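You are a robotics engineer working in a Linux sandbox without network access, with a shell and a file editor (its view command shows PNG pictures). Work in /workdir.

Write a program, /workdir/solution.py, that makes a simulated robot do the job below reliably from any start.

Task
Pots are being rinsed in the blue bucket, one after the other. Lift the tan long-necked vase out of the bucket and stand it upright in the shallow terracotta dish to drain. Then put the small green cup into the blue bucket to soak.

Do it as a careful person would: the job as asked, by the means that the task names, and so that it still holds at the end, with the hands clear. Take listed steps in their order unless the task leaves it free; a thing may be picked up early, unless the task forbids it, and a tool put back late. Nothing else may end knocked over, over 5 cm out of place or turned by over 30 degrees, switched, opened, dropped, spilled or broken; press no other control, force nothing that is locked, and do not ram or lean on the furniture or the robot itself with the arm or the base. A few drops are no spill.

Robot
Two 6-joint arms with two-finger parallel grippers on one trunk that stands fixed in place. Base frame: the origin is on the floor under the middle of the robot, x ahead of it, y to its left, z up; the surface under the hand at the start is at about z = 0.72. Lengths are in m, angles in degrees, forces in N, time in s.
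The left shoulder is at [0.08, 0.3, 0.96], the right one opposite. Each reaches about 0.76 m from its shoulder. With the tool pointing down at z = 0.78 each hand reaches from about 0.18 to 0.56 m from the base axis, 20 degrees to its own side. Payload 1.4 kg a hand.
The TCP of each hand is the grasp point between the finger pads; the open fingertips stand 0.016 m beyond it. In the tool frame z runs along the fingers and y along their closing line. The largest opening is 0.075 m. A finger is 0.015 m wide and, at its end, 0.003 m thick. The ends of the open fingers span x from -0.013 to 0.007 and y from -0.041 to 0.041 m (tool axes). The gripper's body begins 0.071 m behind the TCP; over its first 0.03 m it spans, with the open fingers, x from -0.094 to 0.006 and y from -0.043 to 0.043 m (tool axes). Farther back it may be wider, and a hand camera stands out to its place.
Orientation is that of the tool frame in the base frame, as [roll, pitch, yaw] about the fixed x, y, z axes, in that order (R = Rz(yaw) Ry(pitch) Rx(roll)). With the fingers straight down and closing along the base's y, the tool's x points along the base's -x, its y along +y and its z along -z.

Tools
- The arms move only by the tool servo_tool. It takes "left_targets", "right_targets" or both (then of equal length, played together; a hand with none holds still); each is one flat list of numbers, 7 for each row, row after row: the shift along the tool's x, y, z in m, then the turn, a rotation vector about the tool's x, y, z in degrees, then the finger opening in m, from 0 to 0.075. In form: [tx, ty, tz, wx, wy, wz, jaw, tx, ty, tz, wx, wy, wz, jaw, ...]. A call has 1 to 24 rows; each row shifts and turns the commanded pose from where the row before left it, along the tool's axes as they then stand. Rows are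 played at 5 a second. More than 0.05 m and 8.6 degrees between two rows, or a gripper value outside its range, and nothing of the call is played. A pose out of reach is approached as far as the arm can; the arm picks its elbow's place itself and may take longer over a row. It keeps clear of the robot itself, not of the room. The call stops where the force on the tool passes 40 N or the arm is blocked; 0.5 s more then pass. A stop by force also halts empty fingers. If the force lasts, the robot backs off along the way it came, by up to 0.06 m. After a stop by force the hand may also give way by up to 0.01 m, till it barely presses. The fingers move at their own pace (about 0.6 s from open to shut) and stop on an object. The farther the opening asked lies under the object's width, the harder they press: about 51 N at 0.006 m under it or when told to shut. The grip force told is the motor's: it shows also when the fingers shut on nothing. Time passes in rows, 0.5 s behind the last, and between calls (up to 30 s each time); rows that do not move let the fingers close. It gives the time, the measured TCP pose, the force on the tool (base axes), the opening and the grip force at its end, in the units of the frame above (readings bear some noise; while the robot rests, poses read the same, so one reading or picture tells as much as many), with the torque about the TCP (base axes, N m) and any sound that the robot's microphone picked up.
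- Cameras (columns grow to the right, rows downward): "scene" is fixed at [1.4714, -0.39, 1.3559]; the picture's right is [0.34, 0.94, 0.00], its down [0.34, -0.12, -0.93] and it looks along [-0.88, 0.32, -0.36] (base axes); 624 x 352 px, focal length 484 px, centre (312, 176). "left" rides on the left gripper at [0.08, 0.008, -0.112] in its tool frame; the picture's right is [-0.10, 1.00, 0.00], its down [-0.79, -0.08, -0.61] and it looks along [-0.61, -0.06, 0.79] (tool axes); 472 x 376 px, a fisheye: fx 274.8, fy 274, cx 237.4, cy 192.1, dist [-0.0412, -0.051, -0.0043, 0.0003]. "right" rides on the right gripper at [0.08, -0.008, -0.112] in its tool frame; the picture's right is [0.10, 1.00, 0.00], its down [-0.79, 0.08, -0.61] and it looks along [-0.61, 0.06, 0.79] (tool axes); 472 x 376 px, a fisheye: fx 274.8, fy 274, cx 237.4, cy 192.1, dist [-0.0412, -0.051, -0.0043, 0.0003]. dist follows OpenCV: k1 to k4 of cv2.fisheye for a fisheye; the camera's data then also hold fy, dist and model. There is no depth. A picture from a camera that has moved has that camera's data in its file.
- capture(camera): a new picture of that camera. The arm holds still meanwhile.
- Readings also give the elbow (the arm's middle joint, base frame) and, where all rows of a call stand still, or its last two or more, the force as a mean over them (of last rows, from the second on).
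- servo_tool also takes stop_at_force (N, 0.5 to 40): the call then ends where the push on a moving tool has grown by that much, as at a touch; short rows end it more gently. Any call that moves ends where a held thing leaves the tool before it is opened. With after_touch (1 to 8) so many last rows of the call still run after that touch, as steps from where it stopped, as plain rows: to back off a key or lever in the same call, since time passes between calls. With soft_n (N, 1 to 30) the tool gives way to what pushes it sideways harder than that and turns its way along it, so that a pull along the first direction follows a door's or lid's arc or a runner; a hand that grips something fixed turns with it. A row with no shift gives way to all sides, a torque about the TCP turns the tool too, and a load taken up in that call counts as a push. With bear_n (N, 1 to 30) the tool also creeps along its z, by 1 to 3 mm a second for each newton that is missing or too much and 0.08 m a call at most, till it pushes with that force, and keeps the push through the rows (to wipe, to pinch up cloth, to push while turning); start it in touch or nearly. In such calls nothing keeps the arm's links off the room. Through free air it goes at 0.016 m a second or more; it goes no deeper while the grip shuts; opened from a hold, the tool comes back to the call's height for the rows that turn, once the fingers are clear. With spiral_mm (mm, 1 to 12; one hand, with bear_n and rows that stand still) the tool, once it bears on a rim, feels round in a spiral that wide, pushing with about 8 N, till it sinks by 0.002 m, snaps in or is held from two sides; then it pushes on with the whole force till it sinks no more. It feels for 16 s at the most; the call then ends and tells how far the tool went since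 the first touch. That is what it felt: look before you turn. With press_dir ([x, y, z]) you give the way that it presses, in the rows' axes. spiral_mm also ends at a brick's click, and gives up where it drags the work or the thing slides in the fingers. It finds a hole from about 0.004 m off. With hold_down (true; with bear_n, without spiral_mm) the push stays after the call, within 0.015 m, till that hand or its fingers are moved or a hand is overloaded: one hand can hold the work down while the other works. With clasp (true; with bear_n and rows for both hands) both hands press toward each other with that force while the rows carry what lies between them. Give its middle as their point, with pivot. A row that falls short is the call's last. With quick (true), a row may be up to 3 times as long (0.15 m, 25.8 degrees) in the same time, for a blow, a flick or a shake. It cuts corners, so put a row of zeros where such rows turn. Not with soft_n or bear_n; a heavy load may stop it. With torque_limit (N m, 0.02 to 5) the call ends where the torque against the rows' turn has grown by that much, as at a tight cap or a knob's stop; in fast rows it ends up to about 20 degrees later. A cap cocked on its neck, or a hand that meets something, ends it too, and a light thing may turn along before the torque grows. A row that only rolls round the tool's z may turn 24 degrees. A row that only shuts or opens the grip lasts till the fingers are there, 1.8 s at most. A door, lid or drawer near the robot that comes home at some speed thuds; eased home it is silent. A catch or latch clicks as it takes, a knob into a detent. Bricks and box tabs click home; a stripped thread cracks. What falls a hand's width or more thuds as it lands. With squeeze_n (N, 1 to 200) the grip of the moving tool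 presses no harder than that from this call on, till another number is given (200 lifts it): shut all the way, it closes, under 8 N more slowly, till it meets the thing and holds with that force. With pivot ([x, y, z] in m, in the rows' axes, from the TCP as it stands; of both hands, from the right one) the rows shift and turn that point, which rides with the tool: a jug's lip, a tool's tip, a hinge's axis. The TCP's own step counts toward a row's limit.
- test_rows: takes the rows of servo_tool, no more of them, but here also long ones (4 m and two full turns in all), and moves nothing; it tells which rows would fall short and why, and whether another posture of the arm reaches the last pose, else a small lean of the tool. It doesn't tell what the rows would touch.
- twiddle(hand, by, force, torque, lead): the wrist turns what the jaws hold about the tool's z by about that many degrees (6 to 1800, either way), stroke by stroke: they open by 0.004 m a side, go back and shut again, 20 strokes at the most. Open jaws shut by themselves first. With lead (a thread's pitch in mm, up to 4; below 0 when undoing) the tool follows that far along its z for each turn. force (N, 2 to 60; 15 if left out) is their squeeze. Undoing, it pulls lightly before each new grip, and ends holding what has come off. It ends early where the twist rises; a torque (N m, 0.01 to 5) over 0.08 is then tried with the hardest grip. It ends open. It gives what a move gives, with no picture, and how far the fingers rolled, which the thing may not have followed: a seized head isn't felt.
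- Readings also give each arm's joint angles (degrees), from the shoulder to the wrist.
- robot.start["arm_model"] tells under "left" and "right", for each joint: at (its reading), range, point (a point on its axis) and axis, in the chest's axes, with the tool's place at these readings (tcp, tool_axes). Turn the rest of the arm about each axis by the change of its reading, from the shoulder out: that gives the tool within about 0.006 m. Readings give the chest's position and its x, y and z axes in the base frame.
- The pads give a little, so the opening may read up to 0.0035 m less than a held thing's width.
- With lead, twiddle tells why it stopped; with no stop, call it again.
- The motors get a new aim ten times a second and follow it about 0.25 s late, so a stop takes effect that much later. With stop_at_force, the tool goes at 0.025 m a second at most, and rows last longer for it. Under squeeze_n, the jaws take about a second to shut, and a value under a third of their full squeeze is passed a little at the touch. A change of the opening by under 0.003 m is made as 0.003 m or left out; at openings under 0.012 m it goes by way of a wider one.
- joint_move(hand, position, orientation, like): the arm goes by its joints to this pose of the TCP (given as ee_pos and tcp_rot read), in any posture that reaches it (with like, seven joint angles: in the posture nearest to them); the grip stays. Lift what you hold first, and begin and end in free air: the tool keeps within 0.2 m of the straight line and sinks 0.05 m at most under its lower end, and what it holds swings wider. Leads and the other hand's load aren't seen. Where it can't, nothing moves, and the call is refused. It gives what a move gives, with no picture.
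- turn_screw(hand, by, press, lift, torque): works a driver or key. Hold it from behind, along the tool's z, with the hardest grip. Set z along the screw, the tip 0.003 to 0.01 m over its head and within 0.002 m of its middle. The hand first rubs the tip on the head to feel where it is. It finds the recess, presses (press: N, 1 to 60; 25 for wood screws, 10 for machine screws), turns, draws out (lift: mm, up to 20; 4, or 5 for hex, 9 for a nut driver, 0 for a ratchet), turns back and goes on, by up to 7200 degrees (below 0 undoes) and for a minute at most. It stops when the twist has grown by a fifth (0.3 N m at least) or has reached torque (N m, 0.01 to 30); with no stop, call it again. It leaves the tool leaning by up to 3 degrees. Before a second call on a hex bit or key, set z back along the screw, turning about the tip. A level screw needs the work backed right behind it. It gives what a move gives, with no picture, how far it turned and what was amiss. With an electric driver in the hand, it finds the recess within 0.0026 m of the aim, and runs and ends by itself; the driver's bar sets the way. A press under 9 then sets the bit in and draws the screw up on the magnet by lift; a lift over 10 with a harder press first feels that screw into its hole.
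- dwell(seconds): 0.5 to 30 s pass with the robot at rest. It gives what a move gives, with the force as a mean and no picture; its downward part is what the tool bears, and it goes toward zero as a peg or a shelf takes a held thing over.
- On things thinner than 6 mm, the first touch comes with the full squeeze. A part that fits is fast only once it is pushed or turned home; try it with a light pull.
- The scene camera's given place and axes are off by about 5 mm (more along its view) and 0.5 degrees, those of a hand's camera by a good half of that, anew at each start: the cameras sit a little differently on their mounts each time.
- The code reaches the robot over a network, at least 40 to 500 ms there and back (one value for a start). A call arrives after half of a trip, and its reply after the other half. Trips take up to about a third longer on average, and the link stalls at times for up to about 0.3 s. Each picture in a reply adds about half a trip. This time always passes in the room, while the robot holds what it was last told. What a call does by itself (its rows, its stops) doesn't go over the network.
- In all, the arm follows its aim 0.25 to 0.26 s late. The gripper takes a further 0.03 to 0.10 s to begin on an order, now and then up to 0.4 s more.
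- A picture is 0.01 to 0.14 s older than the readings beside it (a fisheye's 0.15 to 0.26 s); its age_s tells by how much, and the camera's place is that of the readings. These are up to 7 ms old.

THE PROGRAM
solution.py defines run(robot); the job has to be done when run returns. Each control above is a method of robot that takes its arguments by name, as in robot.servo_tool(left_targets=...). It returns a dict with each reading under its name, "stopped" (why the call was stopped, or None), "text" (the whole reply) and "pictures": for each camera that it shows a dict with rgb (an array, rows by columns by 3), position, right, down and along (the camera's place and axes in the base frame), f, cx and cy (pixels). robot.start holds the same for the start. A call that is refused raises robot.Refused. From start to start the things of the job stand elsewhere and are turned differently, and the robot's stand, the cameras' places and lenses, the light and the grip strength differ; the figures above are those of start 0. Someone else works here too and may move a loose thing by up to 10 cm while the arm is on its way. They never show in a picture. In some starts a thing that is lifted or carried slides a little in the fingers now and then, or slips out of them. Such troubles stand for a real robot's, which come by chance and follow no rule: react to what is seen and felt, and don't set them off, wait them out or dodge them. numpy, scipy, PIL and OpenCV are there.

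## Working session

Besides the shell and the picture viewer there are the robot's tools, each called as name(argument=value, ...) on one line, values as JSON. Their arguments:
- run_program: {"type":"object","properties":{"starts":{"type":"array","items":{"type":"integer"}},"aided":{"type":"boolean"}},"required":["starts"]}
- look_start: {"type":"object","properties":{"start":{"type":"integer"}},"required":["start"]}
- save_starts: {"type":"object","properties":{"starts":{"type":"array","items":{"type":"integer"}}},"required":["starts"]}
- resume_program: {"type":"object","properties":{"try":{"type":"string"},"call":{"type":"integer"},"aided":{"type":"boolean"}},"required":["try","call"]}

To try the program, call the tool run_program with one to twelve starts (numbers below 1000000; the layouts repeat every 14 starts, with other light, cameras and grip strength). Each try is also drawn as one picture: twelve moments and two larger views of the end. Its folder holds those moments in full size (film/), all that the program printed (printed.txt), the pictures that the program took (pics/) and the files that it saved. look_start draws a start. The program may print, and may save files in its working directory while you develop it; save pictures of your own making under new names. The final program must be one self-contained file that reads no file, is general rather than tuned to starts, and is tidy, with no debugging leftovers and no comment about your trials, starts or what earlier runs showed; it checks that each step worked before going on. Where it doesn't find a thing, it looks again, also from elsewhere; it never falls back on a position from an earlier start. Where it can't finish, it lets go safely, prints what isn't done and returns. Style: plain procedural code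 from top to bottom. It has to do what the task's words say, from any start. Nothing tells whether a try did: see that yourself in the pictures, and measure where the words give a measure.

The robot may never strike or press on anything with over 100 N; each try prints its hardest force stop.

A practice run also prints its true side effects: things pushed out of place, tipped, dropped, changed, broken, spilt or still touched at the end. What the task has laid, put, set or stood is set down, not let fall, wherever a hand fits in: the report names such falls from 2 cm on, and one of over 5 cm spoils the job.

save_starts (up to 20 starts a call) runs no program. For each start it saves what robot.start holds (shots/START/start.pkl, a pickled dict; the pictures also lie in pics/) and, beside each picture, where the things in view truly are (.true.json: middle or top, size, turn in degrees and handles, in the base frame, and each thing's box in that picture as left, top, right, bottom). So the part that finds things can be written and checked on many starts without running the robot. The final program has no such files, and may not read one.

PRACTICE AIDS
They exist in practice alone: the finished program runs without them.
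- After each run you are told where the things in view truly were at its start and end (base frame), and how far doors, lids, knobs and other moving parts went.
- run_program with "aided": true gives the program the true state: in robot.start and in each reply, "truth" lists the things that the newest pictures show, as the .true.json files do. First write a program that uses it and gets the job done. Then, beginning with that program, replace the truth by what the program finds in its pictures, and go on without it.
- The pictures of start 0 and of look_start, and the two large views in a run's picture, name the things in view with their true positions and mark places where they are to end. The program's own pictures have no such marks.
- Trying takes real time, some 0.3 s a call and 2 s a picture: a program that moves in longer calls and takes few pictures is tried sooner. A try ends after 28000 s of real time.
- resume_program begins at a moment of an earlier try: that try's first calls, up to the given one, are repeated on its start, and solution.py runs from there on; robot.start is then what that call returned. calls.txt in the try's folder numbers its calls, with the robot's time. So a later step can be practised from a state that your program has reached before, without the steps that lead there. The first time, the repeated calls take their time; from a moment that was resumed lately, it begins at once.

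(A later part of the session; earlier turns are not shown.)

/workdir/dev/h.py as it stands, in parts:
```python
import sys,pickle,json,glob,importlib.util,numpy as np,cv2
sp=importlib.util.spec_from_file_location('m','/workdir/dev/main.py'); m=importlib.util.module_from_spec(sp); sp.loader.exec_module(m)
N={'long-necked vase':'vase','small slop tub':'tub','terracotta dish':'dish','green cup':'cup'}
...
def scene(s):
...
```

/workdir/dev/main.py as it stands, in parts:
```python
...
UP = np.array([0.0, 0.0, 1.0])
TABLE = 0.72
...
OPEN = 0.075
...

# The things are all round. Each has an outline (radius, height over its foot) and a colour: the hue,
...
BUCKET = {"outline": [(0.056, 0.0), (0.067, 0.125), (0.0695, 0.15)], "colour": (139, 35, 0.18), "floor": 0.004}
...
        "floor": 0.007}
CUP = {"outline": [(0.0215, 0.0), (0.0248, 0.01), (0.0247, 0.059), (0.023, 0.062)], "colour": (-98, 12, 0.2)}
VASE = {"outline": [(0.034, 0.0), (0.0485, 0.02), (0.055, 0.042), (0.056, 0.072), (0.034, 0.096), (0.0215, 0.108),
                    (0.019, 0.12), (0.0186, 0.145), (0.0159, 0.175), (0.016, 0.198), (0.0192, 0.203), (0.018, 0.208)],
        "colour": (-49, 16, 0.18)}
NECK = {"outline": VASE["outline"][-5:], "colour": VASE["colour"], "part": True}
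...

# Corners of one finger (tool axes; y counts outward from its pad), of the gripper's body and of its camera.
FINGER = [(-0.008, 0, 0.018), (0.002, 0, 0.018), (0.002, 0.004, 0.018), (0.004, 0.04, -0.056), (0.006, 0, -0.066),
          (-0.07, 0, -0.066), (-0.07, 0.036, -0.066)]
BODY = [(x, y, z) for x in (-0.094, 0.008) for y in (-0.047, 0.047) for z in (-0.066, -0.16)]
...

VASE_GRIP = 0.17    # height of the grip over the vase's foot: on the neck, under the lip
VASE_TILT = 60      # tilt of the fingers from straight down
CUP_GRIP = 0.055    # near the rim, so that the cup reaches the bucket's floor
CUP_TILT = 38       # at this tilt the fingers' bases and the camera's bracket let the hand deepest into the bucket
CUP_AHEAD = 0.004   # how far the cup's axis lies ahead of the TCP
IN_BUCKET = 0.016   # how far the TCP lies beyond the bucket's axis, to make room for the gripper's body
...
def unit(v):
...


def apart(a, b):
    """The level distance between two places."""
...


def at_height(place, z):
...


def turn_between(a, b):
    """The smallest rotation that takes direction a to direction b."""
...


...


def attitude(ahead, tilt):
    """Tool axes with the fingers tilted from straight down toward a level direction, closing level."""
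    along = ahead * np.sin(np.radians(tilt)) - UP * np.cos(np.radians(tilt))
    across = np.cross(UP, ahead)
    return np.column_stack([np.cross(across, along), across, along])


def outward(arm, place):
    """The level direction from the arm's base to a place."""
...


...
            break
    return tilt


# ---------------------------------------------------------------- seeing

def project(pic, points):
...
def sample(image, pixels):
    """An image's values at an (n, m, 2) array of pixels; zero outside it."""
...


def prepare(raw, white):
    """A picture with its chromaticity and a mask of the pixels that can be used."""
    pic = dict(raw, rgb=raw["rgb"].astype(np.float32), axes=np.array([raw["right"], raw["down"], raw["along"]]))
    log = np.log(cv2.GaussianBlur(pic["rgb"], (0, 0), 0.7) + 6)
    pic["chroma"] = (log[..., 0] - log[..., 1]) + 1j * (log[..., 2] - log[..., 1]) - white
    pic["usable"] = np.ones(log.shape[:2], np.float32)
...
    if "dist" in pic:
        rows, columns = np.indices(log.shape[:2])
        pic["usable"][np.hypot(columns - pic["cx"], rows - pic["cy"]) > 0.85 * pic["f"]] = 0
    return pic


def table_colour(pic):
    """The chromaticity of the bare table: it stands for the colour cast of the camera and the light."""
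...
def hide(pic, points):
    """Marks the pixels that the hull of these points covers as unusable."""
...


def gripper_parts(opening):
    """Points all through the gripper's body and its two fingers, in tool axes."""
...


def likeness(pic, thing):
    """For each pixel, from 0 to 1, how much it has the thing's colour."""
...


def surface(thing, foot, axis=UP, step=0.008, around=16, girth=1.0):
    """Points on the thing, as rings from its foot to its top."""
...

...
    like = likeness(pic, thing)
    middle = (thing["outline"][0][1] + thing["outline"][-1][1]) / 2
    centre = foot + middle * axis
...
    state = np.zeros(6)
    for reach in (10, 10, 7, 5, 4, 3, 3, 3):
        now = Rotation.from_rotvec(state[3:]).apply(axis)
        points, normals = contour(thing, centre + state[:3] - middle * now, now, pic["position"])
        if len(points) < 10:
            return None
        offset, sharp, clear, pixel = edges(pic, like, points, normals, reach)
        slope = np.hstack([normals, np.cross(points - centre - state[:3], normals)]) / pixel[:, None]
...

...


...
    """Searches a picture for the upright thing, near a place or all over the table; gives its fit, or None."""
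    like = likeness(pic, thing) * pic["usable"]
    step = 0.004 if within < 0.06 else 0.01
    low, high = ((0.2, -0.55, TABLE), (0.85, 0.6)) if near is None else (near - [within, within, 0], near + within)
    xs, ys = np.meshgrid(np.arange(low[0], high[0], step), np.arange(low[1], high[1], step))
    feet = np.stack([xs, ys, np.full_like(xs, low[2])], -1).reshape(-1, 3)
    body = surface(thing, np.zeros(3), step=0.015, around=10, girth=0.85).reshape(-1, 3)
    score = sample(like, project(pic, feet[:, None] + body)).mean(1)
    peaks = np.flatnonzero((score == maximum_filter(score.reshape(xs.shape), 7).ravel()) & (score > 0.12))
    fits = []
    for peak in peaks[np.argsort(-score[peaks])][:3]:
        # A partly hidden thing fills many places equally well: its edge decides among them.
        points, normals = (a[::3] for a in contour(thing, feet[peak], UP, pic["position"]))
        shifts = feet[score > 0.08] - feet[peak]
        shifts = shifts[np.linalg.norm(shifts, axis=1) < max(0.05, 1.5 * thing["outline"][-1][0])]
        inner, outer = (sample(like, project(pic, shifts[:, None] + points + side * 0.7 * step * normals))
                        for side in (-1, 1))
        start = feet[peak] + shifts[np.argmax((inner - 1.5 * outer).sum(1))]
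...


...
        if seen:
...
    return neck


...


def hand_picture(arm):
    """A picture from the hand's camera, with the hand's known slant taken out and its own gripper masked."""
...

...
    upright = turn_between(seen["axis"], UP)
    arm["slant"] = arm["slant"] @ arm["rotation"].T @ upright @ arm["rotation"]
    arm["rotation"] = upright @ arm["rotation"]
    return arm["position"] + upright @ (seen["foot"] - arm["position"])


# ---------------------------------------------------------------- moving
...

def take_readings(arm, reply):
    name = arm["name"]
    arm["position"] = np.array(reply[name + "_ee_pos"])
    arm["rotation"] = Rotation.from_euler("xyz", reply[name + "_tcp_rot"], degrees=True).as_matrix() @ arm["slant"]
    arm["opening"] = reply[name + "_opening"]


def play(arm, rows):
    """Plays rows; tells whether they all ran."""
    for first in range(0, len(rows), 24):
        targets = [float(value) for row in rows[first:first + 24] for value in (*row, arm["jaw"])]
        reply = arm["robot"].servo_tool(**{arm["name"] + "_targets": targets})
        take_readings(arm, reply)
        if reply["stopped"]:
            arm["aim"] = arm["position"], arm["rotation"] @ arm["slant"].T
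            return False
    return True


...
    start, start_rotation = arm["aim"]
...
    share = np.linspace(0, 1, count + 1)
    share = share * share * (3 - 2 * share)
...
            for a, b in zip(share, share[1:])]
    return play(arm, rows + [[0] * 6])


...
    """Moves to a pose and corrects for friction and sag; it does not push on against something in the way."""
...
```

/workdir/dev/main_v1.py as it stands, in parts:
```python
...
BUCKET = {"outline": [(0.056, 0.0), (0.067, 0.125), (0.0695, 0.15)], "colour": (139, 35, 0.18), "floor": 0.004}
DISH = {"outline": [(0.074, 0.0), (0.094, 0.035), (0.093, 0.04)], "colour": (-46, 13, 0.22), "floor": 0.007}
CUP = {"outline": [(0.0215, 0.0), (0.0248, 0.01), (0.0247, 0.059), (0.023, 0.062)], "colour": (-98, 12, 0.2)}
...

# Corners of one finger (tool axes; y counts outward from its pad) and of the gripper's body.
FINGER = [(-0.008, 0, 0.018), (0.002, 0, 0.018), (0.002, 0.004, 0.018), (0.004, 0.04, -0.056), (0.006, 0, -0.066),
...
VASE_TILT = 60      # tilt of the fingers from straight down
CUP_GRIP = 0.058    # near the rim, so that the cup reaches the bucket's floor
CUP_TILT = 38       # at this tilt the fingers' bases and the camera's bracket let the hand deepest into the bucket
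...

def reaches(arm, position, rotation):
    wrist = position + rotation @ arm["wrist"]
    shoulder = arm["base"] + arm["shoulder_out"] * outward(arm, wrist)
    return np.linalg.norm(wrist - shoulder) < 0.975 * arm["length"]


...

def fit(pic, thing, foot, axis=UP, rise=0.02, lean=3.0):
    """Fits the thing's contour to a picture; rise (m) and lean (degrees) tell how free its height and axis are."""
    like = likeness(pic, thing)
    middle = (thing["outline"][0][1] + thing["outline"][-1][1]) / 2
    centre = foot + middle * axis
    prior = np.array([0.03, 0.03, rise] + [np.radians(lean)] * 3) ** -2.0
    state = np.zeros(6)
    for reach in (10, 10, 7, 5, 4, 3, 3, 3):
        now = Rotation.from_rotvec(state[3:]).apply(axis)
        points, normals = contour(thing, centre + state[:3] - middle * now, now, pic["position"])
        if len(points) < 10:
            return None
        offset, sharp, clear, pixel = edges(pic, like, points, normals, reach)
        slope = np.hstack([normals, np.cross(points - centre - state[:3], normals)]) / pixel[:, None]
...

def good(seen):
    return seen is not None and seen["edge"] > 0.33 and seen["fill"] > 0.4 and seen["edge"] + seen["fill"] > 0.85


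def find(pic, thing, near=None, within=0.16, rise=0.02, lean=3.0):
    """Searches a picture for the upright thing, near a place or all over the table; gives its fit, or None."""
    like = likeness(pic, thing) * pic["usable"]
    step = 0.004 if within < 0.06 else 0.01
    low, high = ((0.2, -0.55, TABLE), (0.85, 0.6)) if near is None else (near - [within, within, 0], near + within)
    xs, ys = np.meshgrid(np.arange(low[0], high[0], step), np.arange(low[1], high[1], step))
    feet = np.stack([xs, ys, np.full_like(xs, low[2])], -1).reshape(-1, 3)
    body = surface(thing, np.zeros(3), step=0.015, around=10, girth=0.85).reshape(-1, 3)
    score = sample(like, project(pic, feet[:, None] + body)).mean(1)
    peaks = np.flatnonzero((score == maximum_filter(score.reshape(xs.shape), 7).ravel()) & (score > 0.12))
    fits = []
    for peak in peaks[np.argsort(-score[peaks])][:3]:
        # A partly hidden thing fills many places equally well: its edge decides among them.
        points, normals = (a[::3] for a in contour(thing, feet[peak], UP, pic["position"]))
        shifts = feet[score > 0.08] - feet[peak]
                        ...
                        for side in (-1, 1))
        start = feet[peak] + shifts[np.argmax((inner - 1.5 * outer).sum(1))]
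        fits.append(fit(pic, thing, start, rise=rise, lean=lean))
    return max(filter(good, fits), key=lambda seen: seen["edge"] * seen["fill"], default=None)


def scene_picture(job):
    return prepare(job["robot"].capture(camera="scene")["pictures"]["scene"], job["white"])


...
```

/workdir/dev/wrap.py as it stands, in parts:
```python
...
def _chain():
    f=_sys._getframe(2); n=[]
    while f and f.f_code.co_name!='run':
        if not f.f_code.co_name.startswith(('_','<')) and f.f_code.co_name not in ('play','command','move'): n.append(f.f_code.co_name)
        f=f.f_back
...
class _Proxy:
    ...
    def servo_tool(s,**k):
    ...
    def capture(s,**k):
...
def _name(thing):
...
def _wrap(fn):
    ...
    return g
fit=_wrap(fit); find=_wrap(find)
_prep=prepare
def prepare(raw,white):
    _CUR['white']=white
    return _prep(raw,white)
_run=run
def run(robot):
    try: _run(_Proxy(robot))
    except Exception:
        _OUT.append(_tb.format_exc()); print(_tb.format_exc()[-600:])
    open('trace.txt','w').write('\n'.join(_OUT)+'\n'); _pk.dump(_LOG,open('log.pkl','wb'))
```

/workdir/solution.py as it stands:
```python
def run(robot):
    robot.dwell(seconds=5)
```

```bash
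cd /workdir && cp dev/main.py dev/main_v1.py && python3 - <<'E'
s=open('dev/main_v1.py').read()
head=s[:s.index('# ---------------------------------------------------------------- moving')]
def rep(a,b):
    global head
    assert head.count(a)==1,a
    head=head.replace(a,b)
rep('''OPEN = 0.075
''','''CLEAR = 1.0         # at this height an empty hand passes over the things of the job
OPEN = 0.075
ATTEMPTS = 6
''')
rep('''DISH = {"outline": [(0.074, 0.0), (0.094, 0.035), (0.093, 0.04)], "colour": (-46, 13, 0.22), "floor": 0.007}''',
'''DISH = {"outline": [(0.055, 0.0), (0.077, 0.016), (0.094, 0.035), (0.091, 0.04)], "colour": (-46, 13, 0.22),
        "floor": 0.007}''')
rep('''"part": True}
''','''"part": True}
RIM_RADIUS, RIM_HEIGHT = BUCKET["outline"][-1]
''')
rep('''and of the gripper's body.''','''of the gripper's body and of its camera.''')
rep('''from its pad) of the''','''from its pad), of the''')
rep('''for z in (-0.066, -0.16)]
''','''for z in (-0.066, -0.16)]
CAMERA = [(0.09, y, z) for y in (-0.03, 0.03) for z in (-0.095, -0.135)]
''')
rep('CUP_GRIP = 0.058 ','CUP_GRIP = 0.055 ')
rep('''def attitude(ahead, tilt):''','''def turned(direction, degrees):
    return Rotation.from_euler("z", degrees, degrees=True).apply(direction)


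def attitude(ahead, tilt):''')
a=head.index('def reaches('); b=head.index('# ---------------------------------------------------------------- seeing')
head=head[:a]+'''def tilt_to_reach(arm, position, ahead, least):
    """The least tilt, from the given one on, at which the hand gets to a position without stretching the arm."""
    for tilt in range(least, 81):
        wrist = position + attitude(ahead, tilt) @ arm["wrist"]
        if np.linalg.norm(wrist - arm["base"] - arm["shoulder_out"] * outward(arm, wrist)) < 0.965 * arm["length"]:
            break
    return tilt


'''+head[b:]
rep('''    pic["usable"] = np.ones(log.shape[:2], np.float32)
    if "dist" in pic:
''','''    pic["usable"] = np.ones(log.shape[:2], np.float32)
    # How far a thing's height (m) and axis (degrees) may seem off: a hand's camera is placed by a soft arm.
    pic["slack"] = (0.02, 3.0) if "dist" in pic else (0.002, 0.1)
    if "dist" in pic:
''')
rep('''def fit(pic, thing, foot, axis=UP, rise=0.02, lean=3.0):
    """Fits the thing's contour to a picture; rise (m) and lean (degrees) tell how free its height and axis are."""
''','''def fit(pic, thing, foot, axis=UP):
    """Fits the thing's contour to a picture; gives its pose and how much of its edge and its inside agree."""
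''')
rep('''    prior = np.array([0.03, 0.03, rise] + [np.radians(lean)] * 3) ** -2.0''','''    prior = np.array([0.03, 0.03, pic["slack"][0]] + [np.radians(pic["slack"][1])] * 3) ** -2.0''')
rep('''def good(seen):
    return seen is not None and seen["edge"] > 0.33 and seen["fill"] > 0.4 and seen["edge"] + seen["fill"] > 0.85
''','''def best_fit(fits):
    """The best of the fits that are to be trusted, or None."""
    sound = [seen for seen in fits if seen and seen["edge"] > 0.33 and seen["fill"] > 0.4
             and seen["edge"] + seen["fill"] > 0.85 and seen["doubt"] < 0.012]
    return max(sound, key=lambda seen: seen["edge"] * seen["fill"], default=None)
''')
rep('def find(pic, thing, near=None, within=0.16, rise=0.02, lean=3.0):','def find(pic, thing, near=None, within=0.16):')
rep('''        fits.append(fit(pic, thing, start, rise=rise, lean=lean))
    return max(filter(good, fits), key=lambda seen: seen["edge"] * seen["fill"], default=None)
''','''        fits.append(fit(pic, thing, start))
    return best_fit(fits)


def find_vase(pic, near=None):
    """Searches for the vase by its neck: where it was, in the bucket, and wherever else it may stand."""
    neck = None if near is None else find(pic, NECK, near, 0.04)
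    for thing in (BUCKET, VASE):
        seen = None if neck else find(pic, thing, near)
        if seen:
            neck = find(pic, NECK, seen["foot"] + BUCKET["floor"] * UP, 0.04)
    return neck
''')
rep('''def scene_picture(job):
    return prepare(job["robot"].capture(camera="scene")["pictures"]["scene"], job["white"])''','''def scene_picture(arm):
    return prepare(arm["robot"].capture(camera="scene")["pictures"]["scene"], arm["scene_white"])''')
a=head.index('def level_by('); head=head[:a]+'''def level_by(arm, seen):
    """Takes a standing thing's axis for the true vertical and corrects the hand's reading; gives the thing's foot."""
    upright = turn_between(seen["axis"], UP)
    arm["slant"] = arm["slant"] @ arm["rotation"].T @ upright @ arm["rotation"]
    arm["rotation"] = upright @ arm["rotation"]
    return arm["position"] + upright @ (seen["foot"] - arm["position"])


'''
tail='''# ---------------------------------------------------------------- moving
# A stance is the level direction that the hand faces and the least tilt of its fingers.

def take_readings(arm, reply):
    name = arm["name"]
    arm["position"] = np.array(reply[name + "_ee_pos"])
    arm["rotation"] = Rotation.from_euler("xyz", reply[name + "_tcp_rot"], degrees=True).as_matrix() @ arm["slant"]
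    arm["opening"] = reply[name + "_opening"]


def play(arm, rows):
    """Plays rows; tells whether they all ran."""
    for first in range(0, len(rows), 24):
        targets = [float(value) for row in rows[first:first + 24] for value in (*row, arm["jaw"])]
        reply = arm["robot"].servo_tool(**{arm["name"] + "_targets": targets})
        take_readings(arm, reply)
        if reply["stopped"]:
            arm["aim"] = arm["position"], arm["rotation"] @ arm["slant"].T
            return False
    return True


def move(arm, position, stance, pace=0.04):
    """Shifts the command, by at most pace (m) a row, by what the hand lacks of a pose: so the sag is carried along."""
    start, start_rotation = arm["aim"]
    lack = attitude(stance[0], tilt_to_reach(arm, position, *stance)) @ arm["rotation"].T
    arm["aim"] = position + lack @ (start - arm["position"]), lack @ start_rotation
    arm["stance"] = stance
    shift = start_rotation.T @ (arm["aim"][0] - start)
    turn = start_rotation.T @ Rotation.from_matrix(lack).as_rotvec()
    count = int(1.5 * max(np.linalg.norm(shift) / pace, np.linalg.norm(turn) / (3.2 * pace))) + 1
    share = np.linspace(0, 1, count + 1)
    share = share * share * (3 - 2 * share)
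    rows = [[*Rotation.from_rotvec(-a * turn).apply(shift * (b - a)), *np.degrees(turn * (b - a))]
            for a, b in zip(share, share[1:])]
    return play(arm, rows + [[0] * 6])


def settle(arm, position, stance, tolerance=0.004, pace=0.04):
    """Moves to a pose and corrects for friction and sag; it does not push on against something in the way."""
    corrected = 0
    for _ in range(5):
        if not move(arm, position, stance, pace):
            return
        miss = np.linalg.norm(position - arm["position"])
        corrected += miss
        if miss < tolerance or corrected > 0.05:
            return


def set_jaw(arm, opening):
    if opening != arm["jaw"]:
        arm["jaw"] = opening
        play(arm, [[0] * 6] * 4)


def travel(arm, position, stance):
    """Takes the empty hand to a pose, crossing the table at a height that is clear of the things."""
    if apart(position, arm["position"]) > 0.04:
        for place, place_stance in ((arm["position"], arm["stance"]), (position, stance)):
            if place[2] < CLEAR - 0.02:
                move(arm, at_height(place, CLEAR), place_stance)
    settle(arm, position, stance, 0.008)


def park(arm):
    """Withdraws the hand upward and toward its own side."""
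    ahead = unit(np.array([1.0, 0.3 * np.sign(arm["base"][1]), 0.0]))
    travel(arm, at_height(arm["base"] + 0.25 * ahead, CLEAR + 0.02), (ahead, 35))


def view(arm, place, back=0.13):
    """Takes the empty hand to where its camera looks down on a place; gives the picture."""
    ahead = outward(arm, place)
    travel(arm, at_height(place - back * ahead, CLEAR), (ahead, 25))
    set_jaw(arm, OPEN)
    return hand_picture(arm)


def locate(arm, search):
    """Searches the scene camera's picture, then the hand camera's from several lookouts; gives a foot, or None."""
    seen = search(scene_picture(arm))
    side = np.sign(arm["base"][1])
    for x, y in ((0.6, 0.2), (0.52, 0.0), (0.42, 0.15), (0.45, 0.35), (0.62, 0.35)):
        seen = seen or search(view(arm, np.array([x, side * y, TABLE])))
    if seen is None:
        park(arm)
        seen = search(scene_picture(arm))
    return seen and seen["foot"]


# ---------------------------------------------------------------- handling

def holds(arm):
    return arm["jaw"] == 0 and arm["opening"] > 0.02


def grasp(arm, foot, look, offset, stance, stages):
    """Closes in on a thing stage by stage, looking anew at each, and grips it; tells whether it is held.

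    The offset leads from the thing's foot to the grip. A stage tells how far back from the grip and how far over it
    the hand stops, and how much less it tilts there. Where the thing has gone, the hand backs off.
    """
    ahead, tilt = stance
    stops = [(offset - back * ahead + over * UP, (ahead, tilt - less)) for back, over, less in stages]
    travel(arm, foot + stops[0][0], stops[0][1])
    set_jaw(arm, OPEN)
    for stage, (stop, stop_stance) in enumerate(stops + [(offset, stance)] * 3):
        if stage > 0:
            settle(arm, foot + stop, stop_stance, 0.005 if stage < len(stops) else 0.003, 0.02)
        seen = look(foot)
        if seen is None or apart(seen, foot) > (0.07 if stage == 0 else 0.025):
            break
        foot = seen
        if np.linalg.norm(foot + offset - arm["position"]) < 0.005:
            set_jaw(arm, 0)
            arm["hang"] = arm["rotation"].T @ np.column_stack([foot - arm["position"], UP])
            arm["source"] = foot, offset, stance
            if holds(arm):
                return True
            set_jaw(arm, OPEN)
            break
    move(arm, at_height(arm["position"], foot[2] + stops[0][0][2]), arm["stance"], 0.02)
    return False


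def held_pose(arm):
    """The foot and the axis of the held thing."""
    foot, axis = (arm["rotation"] @ arm["hang"]).T
    return arm["position"] + foot, axis


def held_length(arm):
    """How far along the held thing's axis its foot lies under the TCP."""
    return -arm["hang"][:, 0] @ arm["hang"][:, 1]


def watch_grip(arm, thing):
    """Measures anew how the held thing hangs, for it may slide; gives the picture, with the thing masked."""
    pic = hand_picture(arm)
    foot, axis = held_pose(arm)
    seen = best_fit([fit(pic, thing, foot - slide * axis, axis) for slide in (0, 0.012, 0.024, 0.036)])
    if seen:
        arm["hang"] = arm["rotation"].T @ np.column_stack([seen["foot"] - arm["position"], seen["axis"]])
    hide(pic, surface(thing, *held_pose(arm), girth=1.1))
    return pic


def climb(arm, z, sound=lambda: True):
    """Rises straight up in short steps, so that sag and friction do not take the hand aside, while all is sound."""
    start = arm["position"]
    for _ in range(40):
        height = arm["position"][2]
        if height > z - 0.004:
            return True
        under_way = height > start[2] + 0.012
        ran = move(arm, at_height(start, min(z, height + (0.025 if under_way else 0.008))), arm["stance"], 0.015)
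        if not ran or (under_way and not sound()):
            break
    return False


def lift(arm, thing, height, most_slide):
    """Lifts the held thing till its foot is so high over where it stood; stops where it slides too far or is lost."""
    foot, offset, _ = arm["source"]

    def sound():
        if holds(arm):
            watch_grip(arm, thing)
        return holds(arm) and held_length(arm) < offset[2] + most_slide

    return all(climb(arm, foot[2] + height + held_length(arm), sound) for _ in range(2))


def lower(arm, position, stance):
    """Lowers the hand to a position until it is borne from below; gives how far above that was, or None."""
    for _ in range(45):
        height = arm["position"][2]
        if not holds(arm) or height < position[2] - 0.025:
            break
        step = np.clip(0.6 * (height - position[2] - 0.01), 0.005, 0.025)
        move(arm, at_height(position, height - step), stance, 0.015)
        if height - arm["position"][2] < 0.4 * step and arm["aim"][0][2] < arm["position"][2] - 0.004:
            return arm["position"][2] - position[2]
    return None


def let_go(arm):
    """Opens the fingers, which hold nothing or a thing that stands, and takes them off it upward."""
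    set_jaw(arm, OPEN)
    move(arm, arm["position"] + 0.09 * UP - 0.04 * arm["stance"][0], arm["stance"], 0.02)


def put_back(arm):
    """Sets the held thing down where it was taken from."""
    foot, offset, stance = arm["source"]
    position = at_height(foot + offset, foot[2] + held_length(arm))
    if apart(position, arm["position"]) > 0.025:
        high = position + (RIM_HEIGHT + 0.03) * UP
        climb(arm, high[2])
        settle(arm, high, stance, pace=0.02)
    lower(arm, position, stance)
    let_go(arm)


# ---------------------------------------------------------------- the vase

def grasp_vase(arm, vase, dish):
    def look(foot):
        neck = find_vase(hand_picture(arm), foot)
        return neck and neck["foot"] + VASE_GRIP * (neck["axis"] - UP)

    # The tilt has to stay the same all the way, for the vase to stay upright.
    tilt = max(tilt_to_reach(arm, at_height(place, TABLE + 0.38), outward(arm, place), VASE_TILT)
               for place in (vase, dish))
    return grasp(arm, vase, look, VASE_GRIP * UP, (outward(arm, vase), tilt), [(0.09, 0.085, 15), (0.05, 0.02, 0)])


def stand_vase(arm, dish, dish_in_scene):
    """Carries the lifted vase over the dish, following it if it is moved, and lowers it; tells whether it stands."""
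    foot, _, (_, tilt) = arm["source"]
    floor = foot[2] + DISH["floor"] - BUCKET["floor"]
    for over in (RIM_HEIGHT + 0.03, 0.065):
        for _ in range(3):
            settle(arm, at_height(dish, floor + over + held_length(arm)), (outward(arm, dish), tilt), 0.008, 0.02)
            if not holds(arm):
                return False
            watch_grip(arm, NECK)
            pic = scene_picture(arm)
            hide(pic, surface(VASE, *held_pose(arm), girth=1.4))
            seen = dish_in_scene and find(pic, DISH, dish_in_scene["foot"])
            if not seen or apart(seen["foot"], dish_in_scene["foot"]) < 0.015:
                break
            dish, dish_in_scene = dish + seen["foot"] - dish_in_scene["foot"], seen
    short = lower(arm, at_height(dish, floor + held_length(arm)), (outward(arm, dish), tilt))
    return short is not None and short < 0.015


def vase_in_dish(arm, place):
    """Looks whether the vase stands upright on the floor of the dish at a place."""
    pic = view(arm, place)
    neck = find_vase(pic, at_height(place, TABLE + DISH["floor"]))
    if neck is None:
        return False
    hide(pic, surface(VASE, neck["foot"], neck["axis"]))
    dish = find(pic, DISH, at_height(place, TABLE))
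    if dish is None:
        return False
    aside = np.cross(neck["foot"] + VASE_GRIP * neck["axis"] - dish["foot"], dish["axis"])
    return np.linalg.norm(aside) < 0.035 and neck["axis"] @ dish["axis"] > np.cos(np.radians(10))


def drain_vase(arm):
    """Lifts the vase out of the bucket and stands it in the dish; tells whether it stands there."""
    last_place = None
    for _ in range(ATTEMPTS):
        dish = locate(arm, lambda pic: find(pic, DISH))
        vase = locate(arm, lambda pic: find_vase(pic, last_place) or find_vase(pic))
        if dish is None or vase is None:
            return False
        seen = find(view(arm, dish), DISH, at_height(dish, TABLE))
        if seen is None:
            continue
        dish = level_by(arm, seen)
        dish_in_scene = find(scene_picture(arm), DISH, at_height(dish, TABLE), 0.07)
        if not grasp_vase(arm, vase, dish):
            continue
        lifted = lift(arm, NECK, RIM_HEIGHT + 0.03, 0.02)
        if not (lifted and stand_vase(arm, dish, dish_in_scene)) and holds(arm):
            put_back(arm)
            continue
        last_place = at_height(arm["position"], TABLE + DISH["floor"])
        let_go(arm)
        if lifted and vase_in_dish(arm, last_place):
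            return True
    return False


# ---------------------------------------------------------------- the cup

def grasp_cup(arm, cup, bucket):
    def look(foot):
        pic = hand_picture(arm)
        seen = find(pic, CUP, foot, 0.03) or find(pic, CUP, foot)
        return seen and level_by(arm, seen)

    def room(degrees):
        """How well the open hand keeps off the bucket when it faces so far aside; straight out is preferred."""
        ahead = turned(outward(arm, cup), degrees)
        rotation = attitude(ahead, tilt_to_reach(arm, grip, ahead, CUP_TILT))
        hand = np.vstack([*gripper_parts(OPEN), CAMERA]) @ rotation.T + grip
        low = hand[hand[:, 2] < bucket[2] + RIM_HEIGHT + 0.02]
        return min(np.linalg.norm((low - bucket)[:, :2], axis=1).min() - RIM_RADIUS, 0.02) - 0.0002 * abs(degrees)

    grip = cup + CUP_GRIP * UP
    ahead = turned(outward(arm, cup), max(range(-60, 61, 10), key=room))
    stance = ahead, tilt_to_reach(arm, grip, ahead, CUP_TILT)
    return grasp(arm, cup, look, CUP_GRIP * UP - CUP_AHEAD * ahead, stance, [(0.07, 0.135, 10), (0.015, 0.045, 0)])


def enter_bucket(arm, bucket):
    """Brings the held cup into the bucket's mouth stage by stage, looking anew at each; gives the bucket, or None."""
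    stages = [(0.06, 0.04), (0.0, 0.025), (0.0, -0.035)]
    stage = 0
    for _ in range(10):
        back, over = stages[stage]
        ahead = outward(arm, bucket)
        position = bucket + (IN_BUCKET - back) * ahead + (RIM_HEIGHT + over + held_length(arm)) * UP
        if stage == 0:
            climb(arm, min(position[2], arm["position"][2] + 0.08))
        settle(arm, position, (ahead, CUP_TILT), 0.008, 0.03)
        seen = holds(arm) and find(watch_grip(arm, CUP), BUCKET, bucket)
        if not seen:
            return None
        # The held cup lies midway between the fingers: what it seems to lie aside is the camera's error.
        seen = level_by(arm, seen) - arm["hang"][1, 0] * arm["rotation"][:, 1]
        moved, bucket = apart(seen, bucket), seen
        if moved > (0.04, 0.02, 0.02)[stage]:
            stage = 0
        elif stage == len(stages) - 1:
            return bucket
        else:
            stage += 1
    return None


def sink_cup(arm, bucket):
    """Sets the held cup down in the bucket and takes the hand out; it keeps the cup where it gets no depth."""
    for most_short in (0.015, 0.015, 0.035):
        bucket = enter_bucket(arm, bucket)
        if bucket is None:
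            break
        ahead = outward(arm, bucket)
        place = bucket + IN_BUCKET * ahead + (BUCKET["floor"] + held_length(arm)) * UP
        short = lower(arm, place, (ahead, CUP_TILT))
        if short is not None and short < most_short:
            set_jaw(arm, arm["opening"] + 0.006)
        climb(arm, bucket[2] + RIM_HEIGHT + 0.04)
        if not holds(arm):
            break


def cup_in_bucket(arm, place):
    """Looks into the bucket at a place for the cup's colour."""
    pic = view(arm, place, 0.03)
    bucket = find(pic, BUCKET, at_height(place, TABLE))
    if bucket is None:
        return False
    inside = project(pic, surface(BUCKET, bucket["foot"], bucket["axis"], girth=0.45)[:16])
    share = sample(likeness(pic, CUP) * pic["usable"], inside).mean()
    return share > 0.05


def soak_cup(arm):
    """Puts the cup into the bucket; tells whether it is seen there."""
    for _ in range(ATTEMPTS):
        bucket = locate(arm, lambda pic: find(pic, BUCKET))
        if bucket is None:
            return False
        cup = locate(arm, lambda pic: find(pic, CUP))
        if cup is None or apart(cup, bucket) < RIM_RADIUS:
            return cup_in_bucket(arm, bucket)
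        if not grasp_cup(arm, cup, bucket):
            continue
        lifted = lift(arm, CUP, 0.035, 0.012)
        if lifted:
            rise = arm["position"] - 0.04 * arm["stance"][0]
            move(arm, at_height(rise, TABLE + RIM_HEIGHT + 0.04 + held_length(arm)), arm["stance"], 0.03)
            sink_cup(arm, bucket)
        if holds(arm):
            put_back(arm)
        elif lifted and cup_in_bucket(arm, bucket):
            return True
        else:
            park(arm)
    return False


# ---------------------------------------------------------------- the job

def new_arm(robot, name):
    start = robot.start
    model = start["arm_model"][name]
    base, shoulder, _, elbow, wrist = np.array(model["point"][:5])
    arm = {"robot": robot, "name": name, "jaw": OPEN, "slant": np.eye(3), "stance": (np.array([1.0, 0.0, 0.0]), 0),
           "base": at_height(base, shoulder[2]) + start["chest position"], "shoulder_out": apart(shoulder, base),
           "length": np.linalg.norm(elbow - shoulder) + np.linalg.norm(wrist - elbow),
           "wrist": np.array(model["tool_axes"]) @ (wrist - model["tcp"])}
    take_readings(arm, start)
    arm["aim"] = arm["position"], arm["rotation"]
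    pic = prepare(start["pictures"][name], 0)
    for part in gripper_parts(arm["opening"]):
        hide(pic, part @ arm["rotation"].T + arm["position"])
    arm["white"] = table_colour(pic)
    arm["scene_white"] = table_colour(prepare(start["pictures"]["scene"], 0))
    return arm


def run(robot):
    left, right = new_arm(robot, "left"), new_arm(robot, "right")
    drained = drain_vase(left)
    park(left)
    if not drained:
        print("Not done: the vase is not standing in the dish, and the cup is not in the bucket.")
        return
    soaked = soak_cup(right)
    park(right)
    print("Done." if soaked else "Not done: the vase stands in the dish, but the cup is not seen in the bucket.")
'''
open('dev/main.py','w').write(head+tail)
E
cat > dev/e6.py <<'E'
from h import *
import time
for i in range(20):
    s,T=start(i); p=scene(s); t=time.time()
    o=[]
    for n,k,r in (('vase','vase',m.find_vase(p)),('dish','dish',m.find(p,m.DISH)),('tub','tub',m.find(p,m.BUCKET)),('cup','cup',m.find(p,m.CUP)),('V','vase',m.find(p,m.VASE))):
        o.append('%s %s e%.2f f%.2f d%.0f'%(n,((r['foot']-T[k])*1000).round().astype(int)[:2],r['edge'],r['fill'],r['doubt']*1000) if r else n+' NONE')
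    print(i,' | '.join(o),'%.1fs'%(time.time()-t))
E
cd dev && python3 e6.py
```

```text
0 vase [ 20 -11] e0.87 f0.97 d6 | dish [ 19 -14] e0.96 f1.00 d5 | tub [ 24 -12] e0.87 f0.84 d4 | cup [19 -6] e0.81 f0.97 d4 | V NONE 3.0s
1 vase [-2 -2] e0.90 f0.98 d5 | dish [6 0] e0.61 f1.00 d4 | tub [10 -3] e0.80 f0.85 d4 | cup [ 9 -1] e0.91 f0.98 d3 | V [-13   1] e0.45 f0.48 d5 2.7s
2 vase [ 1 -8] e0.93 f0.99 d6 | dish [ 11 -14] e0.71 f1.00 d5 | tub [ 10 -12] e0.85 f0.84 d3 | cup [  7 -10] e0.91 f0.99 d3 | V [-6 -4] e0.43 f0.44 d6 3.7s
3 vase [-15   3] e0.92 f0.95 d9 | dish [-6  1] e0.70 f0.81 d5 | tub [-2 -1] e0.86 f0.84 d4 | cup [-6  0] e0.90 f0.95 d4 | V NONE 2.2s
4 vase [-6 -7] e0.89 f0.82 d7 | dish [ 0 -7] e0.99 f0.99 d5 | tub [ 3 -9] e0.76 f0.63 d4 | cup [-2 -8] e0.87 f0.96 d4 | V NONE 2.8s
5 vase [-33  16] e0.91 f0.97 d6 | dish [-16  11] e0.65 f1.00 d4 | tub [-19   8] e0.75 f0.82 d4 | cup [-17   7] e0.87 f0.99 d4 | V [-43  23] e0.47 f0.48 d5 4.9s
6 vase [-15  -2] e0.84 f0.97 d6 | dish [-17  -1] e0.49 f0.65 d6 | tub [-3 -3] e0.88 f0.87 d4 | cup [-3  0] e0.87 f0.97 d4 | V NONE 4.6s
7 vase [4 6] e0.70 f0.95 d7 | dish [17 -1] e0.90 f1.00 d4 | tub [16  1] e0.76 f0.86 d4 | cup [12  3] e0.87 f0.99 d3 | V NONE 2.9s
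8 vase [-13   8] e0.98 f0.97 d6 | dish [ 0 10] e0.80 f0.99 d4 | tub [1 4] e0.68 f0.84 d4 | cup [1 5] e0.91 f0.94 d3 | V [-23  13] e0.46 f0.45 d6 2.9s
9 vase [-11  13] e0.93 f0.97 d6 | dish [-9 15] e0.66 f1.00 d4 | tub [-3 12] e0.80 f0.87 d4 | cup [-3 15] e0.90 f0.92 d3 | V NONE 3.1s
10 vase [ 3 -1] e0.97 f0.99 d5 | dish [ 4 -2] e0.87 f1.00 d4 | tub [ 7 -2] e0.86 f0.84 d3 | cup [3 1] e0.91 f0.97 d3 | V [-7  4] e0.49 f0.48 d5 2.9s
11 vase [-15  -4] e0.89 f0.99 d6 | dish NONE | tub [-7 -1] e0.79 f0.86 d3 | cup [-9 -1] e0.85 f1.00 d3 | V [-29  -3] e0.43 f0.47 d6 3.8s
12 vase [ 19 -10] e1.00 f0.97 d9 | dish [ 13 -12] e0.79 f1.00 d4 | tub [16 -8] e0.86 f0.89 d4 | cup [12 -3] e0.77 f0.98 d4 | V NONE 2.4s
13 vase [-19  -7] e0.93 f0.98 d8 | dish [ 0 -5] e0.86 f1.00 d4 | tub [-2 -4] e0.81 f0.88 d4 | cup [-4 -5] e0.96 f0.99 d4 | V NONE 4.4s
14 vase [-9  8] e0.95 f0.98 d6 | dish [ 4 10] e0.78 f1.00 d4 | tub [4 6] e0.73 f0.86 d4 | cup [2 7] e0.93 f0.98 d3 | V [-23  12] e0.41 f0.44 d6 2.8s
15 vase [-9  1] e0.95 f0.98 d6 | dish [-3  3] e0.93 f1.00 d5 | tub [-1 -2] e0.84 f0.84 d4 | cup [-2 -1] e0.94 f0.98 d4 | V NONE 4.0s
16 vase [-17  -6] e0.90 f0.98 d6 | dish [-10   0] e0.78 f1.00 d4 | tub [-6  0] e0.78 f0.87 d4 | cup [-8  0] e0.91 f1.00 d4 | V NONE 2.8s
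17 vase [  4 -20] e0.97 f0.98 d9 | dish [  0 -10] e0.91 f1.00 d6 | tub [  1 -17] e0.92 f0.89 d4 | cup [ -2 -10] e0.82 f0.99 d4 | V NONE 3.4s
18 vase [9 4] e0.83 f0.99 d6 | dish [14  6] e0.75 f1.00 d4 | tub [16  6] e0.79 f0.84 d3 | cup [13  9] e0.90 f0.99 d3 | V [-3  7] e0.39 f0.47 d5 3.0s
19 vase [ 6 -2] e0.99 f0.99 d5 | dish [ 6 -1] e0.97 f1.00 d4 | tub [9 0] e0.64 f0.77 d3 | cup [4 0] e0.90 f1.00 d3 | V [1 4] e0.48 f0.50 d5 2.9s
```

```bash
cd /workdir && python3 - <<'E'
s=open('dev/wrap.py').read()
s=s.replace('''fit=_wrap(fit); find=_wrap(find)
''','''find=_wrap(find)
def _ret(fn):
    def _g(*a,**k):
        r=fn(*a,**k)
        _OUT.append('         => %s %s'%(fn.__name__,np.round(r,3) if isinstance(r,(np.ndarray,float)) else r))
        return r
    return _g
for _n in ('grasp','lift','lower','stand_vase','vase_in_dish','cup_in_bucket','enter_bucket','locate','drain_vase','soak_cup','level_by'):
    if _n in globals(): globals()[_n]=_ret(globals()[_n])
_wg=watch_grip; _bf=best_fit
def best_fit(fits):
    r=_bf(fits); _CUR['fits']=fits; _CUR['best']=r
    return r
def watch_grip(arm,thing):
    pic=_wg(arm,thing); b=_CUR['best']; f,a=held_pose(arm)
    _OUT.append('            grip %s len %.4f ax %s %s'%(_name(thing),held_length(arm),np.degrees(a[:2]).round(1),'e%.2f f%.2f d%.1f'%(b['edge'],b['fill'],b['doubt']*1000) if b else 'NOFIT '+str([(round(x['edge'],2),round(x['fill'],2)) for x in _CUR['fits'] if x])))
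    return pic
''')
s=s.replace("not in ('play','command','move')","not in ('play','command','move','g','drain_vase','soak_cup','hand_picture','scene_picture','sound','look')")
open('dev/wrap.py','w').write(s)
E
cat dev/main.py dev/wrap.py > solution.py; python3 -c "import solution"; cat > dev/tr <<'E'
#!/bin/sh
sed 's/  */ /g' /workdir/runs/$1/trace.txt | grep -v -E "capture (left|right|scene)$" | cut -c1-${2:-140}
E
chmod +x dev/tr
```

```text
(no output)
```

run_program(starts=[11,3], aided=true)

```text
start 11: the program ran to its end; ended at 181 s after 129 calls; force stops 0; side effects: none; picture: runs/010_start11/film.png
truly, at the start (base frame, m): long-necked vase middle [0.45, -0.035, 0.829], turned -90.0 degrees; terracotta dish middle [0.489, 0.305, 0.74], turned 57.0 degrees; green cup middle [0.568, -0.155, 0.751], turned -172.0 degrees; small slop tub middle [0.45, -0.033, 0.795], turned -90.0 degrees; wooden rib middle [0.433, -0.452, 0.723], turned -90.0 degrees; rubber kidney rib middle [0.629, -0.285, 0.723], turned -110.0 degrees; water pail middle [0.678, 0.308, 0.907], turned -90.0 degrees; wooden modeling stick middle [0.595, -0.443, 0.724], turned -85.0 degrees; throwing sponge middle [0.63, -0.09, 0.732]; wheel speed knob middle [0.672, 0.515, 0.836], turned to 0.0 degrees (shut 0.0, open 200.0); banding wheel head middle [0.73, -0.473, 0.796], turned to -0.0 degrees (shut 0.0, open 360.0); wheel direction switch middle [0.653, 0.597, 0.828], turned to 14.0 degrees (shut 14.0, open -14.0); banding wheel middle [0.73, -0.473, 0.749], turned -90.0 degrees; wheel power switch middle [0.638, 0.656, 0.828], turned to 14.0 degrees (shut 14.0, open -14.0)
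truly, at the end (base frame, m): long-necked vase middle [0.492, 0.299, 0.831], turned -46.0 degrees; terracotta dish middle [0.489, 0.305, 0.74], turned 57.0 degrees; green cup middle [0.588, -0.22, 0.744], turned -153.0 degrees; small slop tub middle [0.449, -0.032, 0.795], turned -90.0 degrees; wooden rib middle [0.433, -0.452, 0.723], turned -90.0 degrees; water pail middle [0.678, 0.308, 0.907], turned -90.0 degrees; wooden modeling stick middle [0.595, -0.443, 0.724], turned -85.0 degrees; wheel speed knob middle [0.672, 0.515, 0.836], turned to 0.0 degrees (shut 0.0, open 200.0)
truly, parts that move: wheel speed knob turns from 0 (shut) to 200 (open) degrees: 0 at the start, 0 to 0 on the way, 0 at the end; banding wheel head turns from 0 (shut) to 360 (open) degrees: -0 at the start, -0 to -0 on the way, -0 at the end; wheel direction switch turns from 14 (shut) to -14 (open) degrees: 14 at the start, 14 to 14 on the way, 14 at the end; wheel power switch turns from 14 (shut) to -14 (open) degrees: 14 at the start, 14 to 14 on the way, 14 at the end
Not done: the vase stands in the dish, but the cup is not seen in the bucket.

start 3: the program ran to its end; ended at 197 s after 150 calls; force stops 0; side effects: none; picture: runs/010_start3/film.png
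truly, at the start (base frame, m): long-necked vase middle [0.55, 0.07, 0.829], turned -90.0 degrees; terracotta dish middle [0.606, 0.384, 0.74], turned 15.0 degrees; green cup middle [0.651, -0.124, 0.751], turned 56.0 degrees; small slop tub middle [0.55, 0.072, 0.795], turned -90.0 degrees; wooden rib middle [0.533, -0.347, 0.723], turned -90.0 degrees; wooden modeling stick middle [0.695, -0.338, 0.724], turned -85.0 degrees; rubber kidney rib middle [0.729, -0.18, 0.723], turned -110.0 degrees; water pail middle [0.778, 0.408, 0.907], turned -90.0 degrees; banding wheel head middle [0.83, -0.368, 0.796], turned to -0.0 degrees (shut 0.0, open 360.0)
truly, at the end (base frame, m): long-necked vase middle [0.602, 0.39, 0.831], turned -55.0 degrees; terracotta dish middle [0.606, 0.384, 0.74], turned 15.0 degrees; small slop tub middle [0.551, 0.075, 0.795], turned -89.0 degrees; wooden rib middle [0.533, -0.347, 0.723], turned -90.0 degrees
truly, parts that move: banding wheel head turns from 0 (shut) to 360 (open) degrees: -0 at the start, -0 to -0 on the way, -0 at the end; wheel speed knob turns from 0 (shut) to 200 (open) degrees: 0 at the start, 0 to 0 on the way, 0 at the end; wheel direction switch turns from 14 (shut) to -14 (open) degrees: 14 at the start, 14 to 14 on the way, 14 at the end; wheel power switch turns from 14 (shut) to -14 (open) degrees: 14 at the start, 14 to 14 on the way, 14 at the end
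Done.
```

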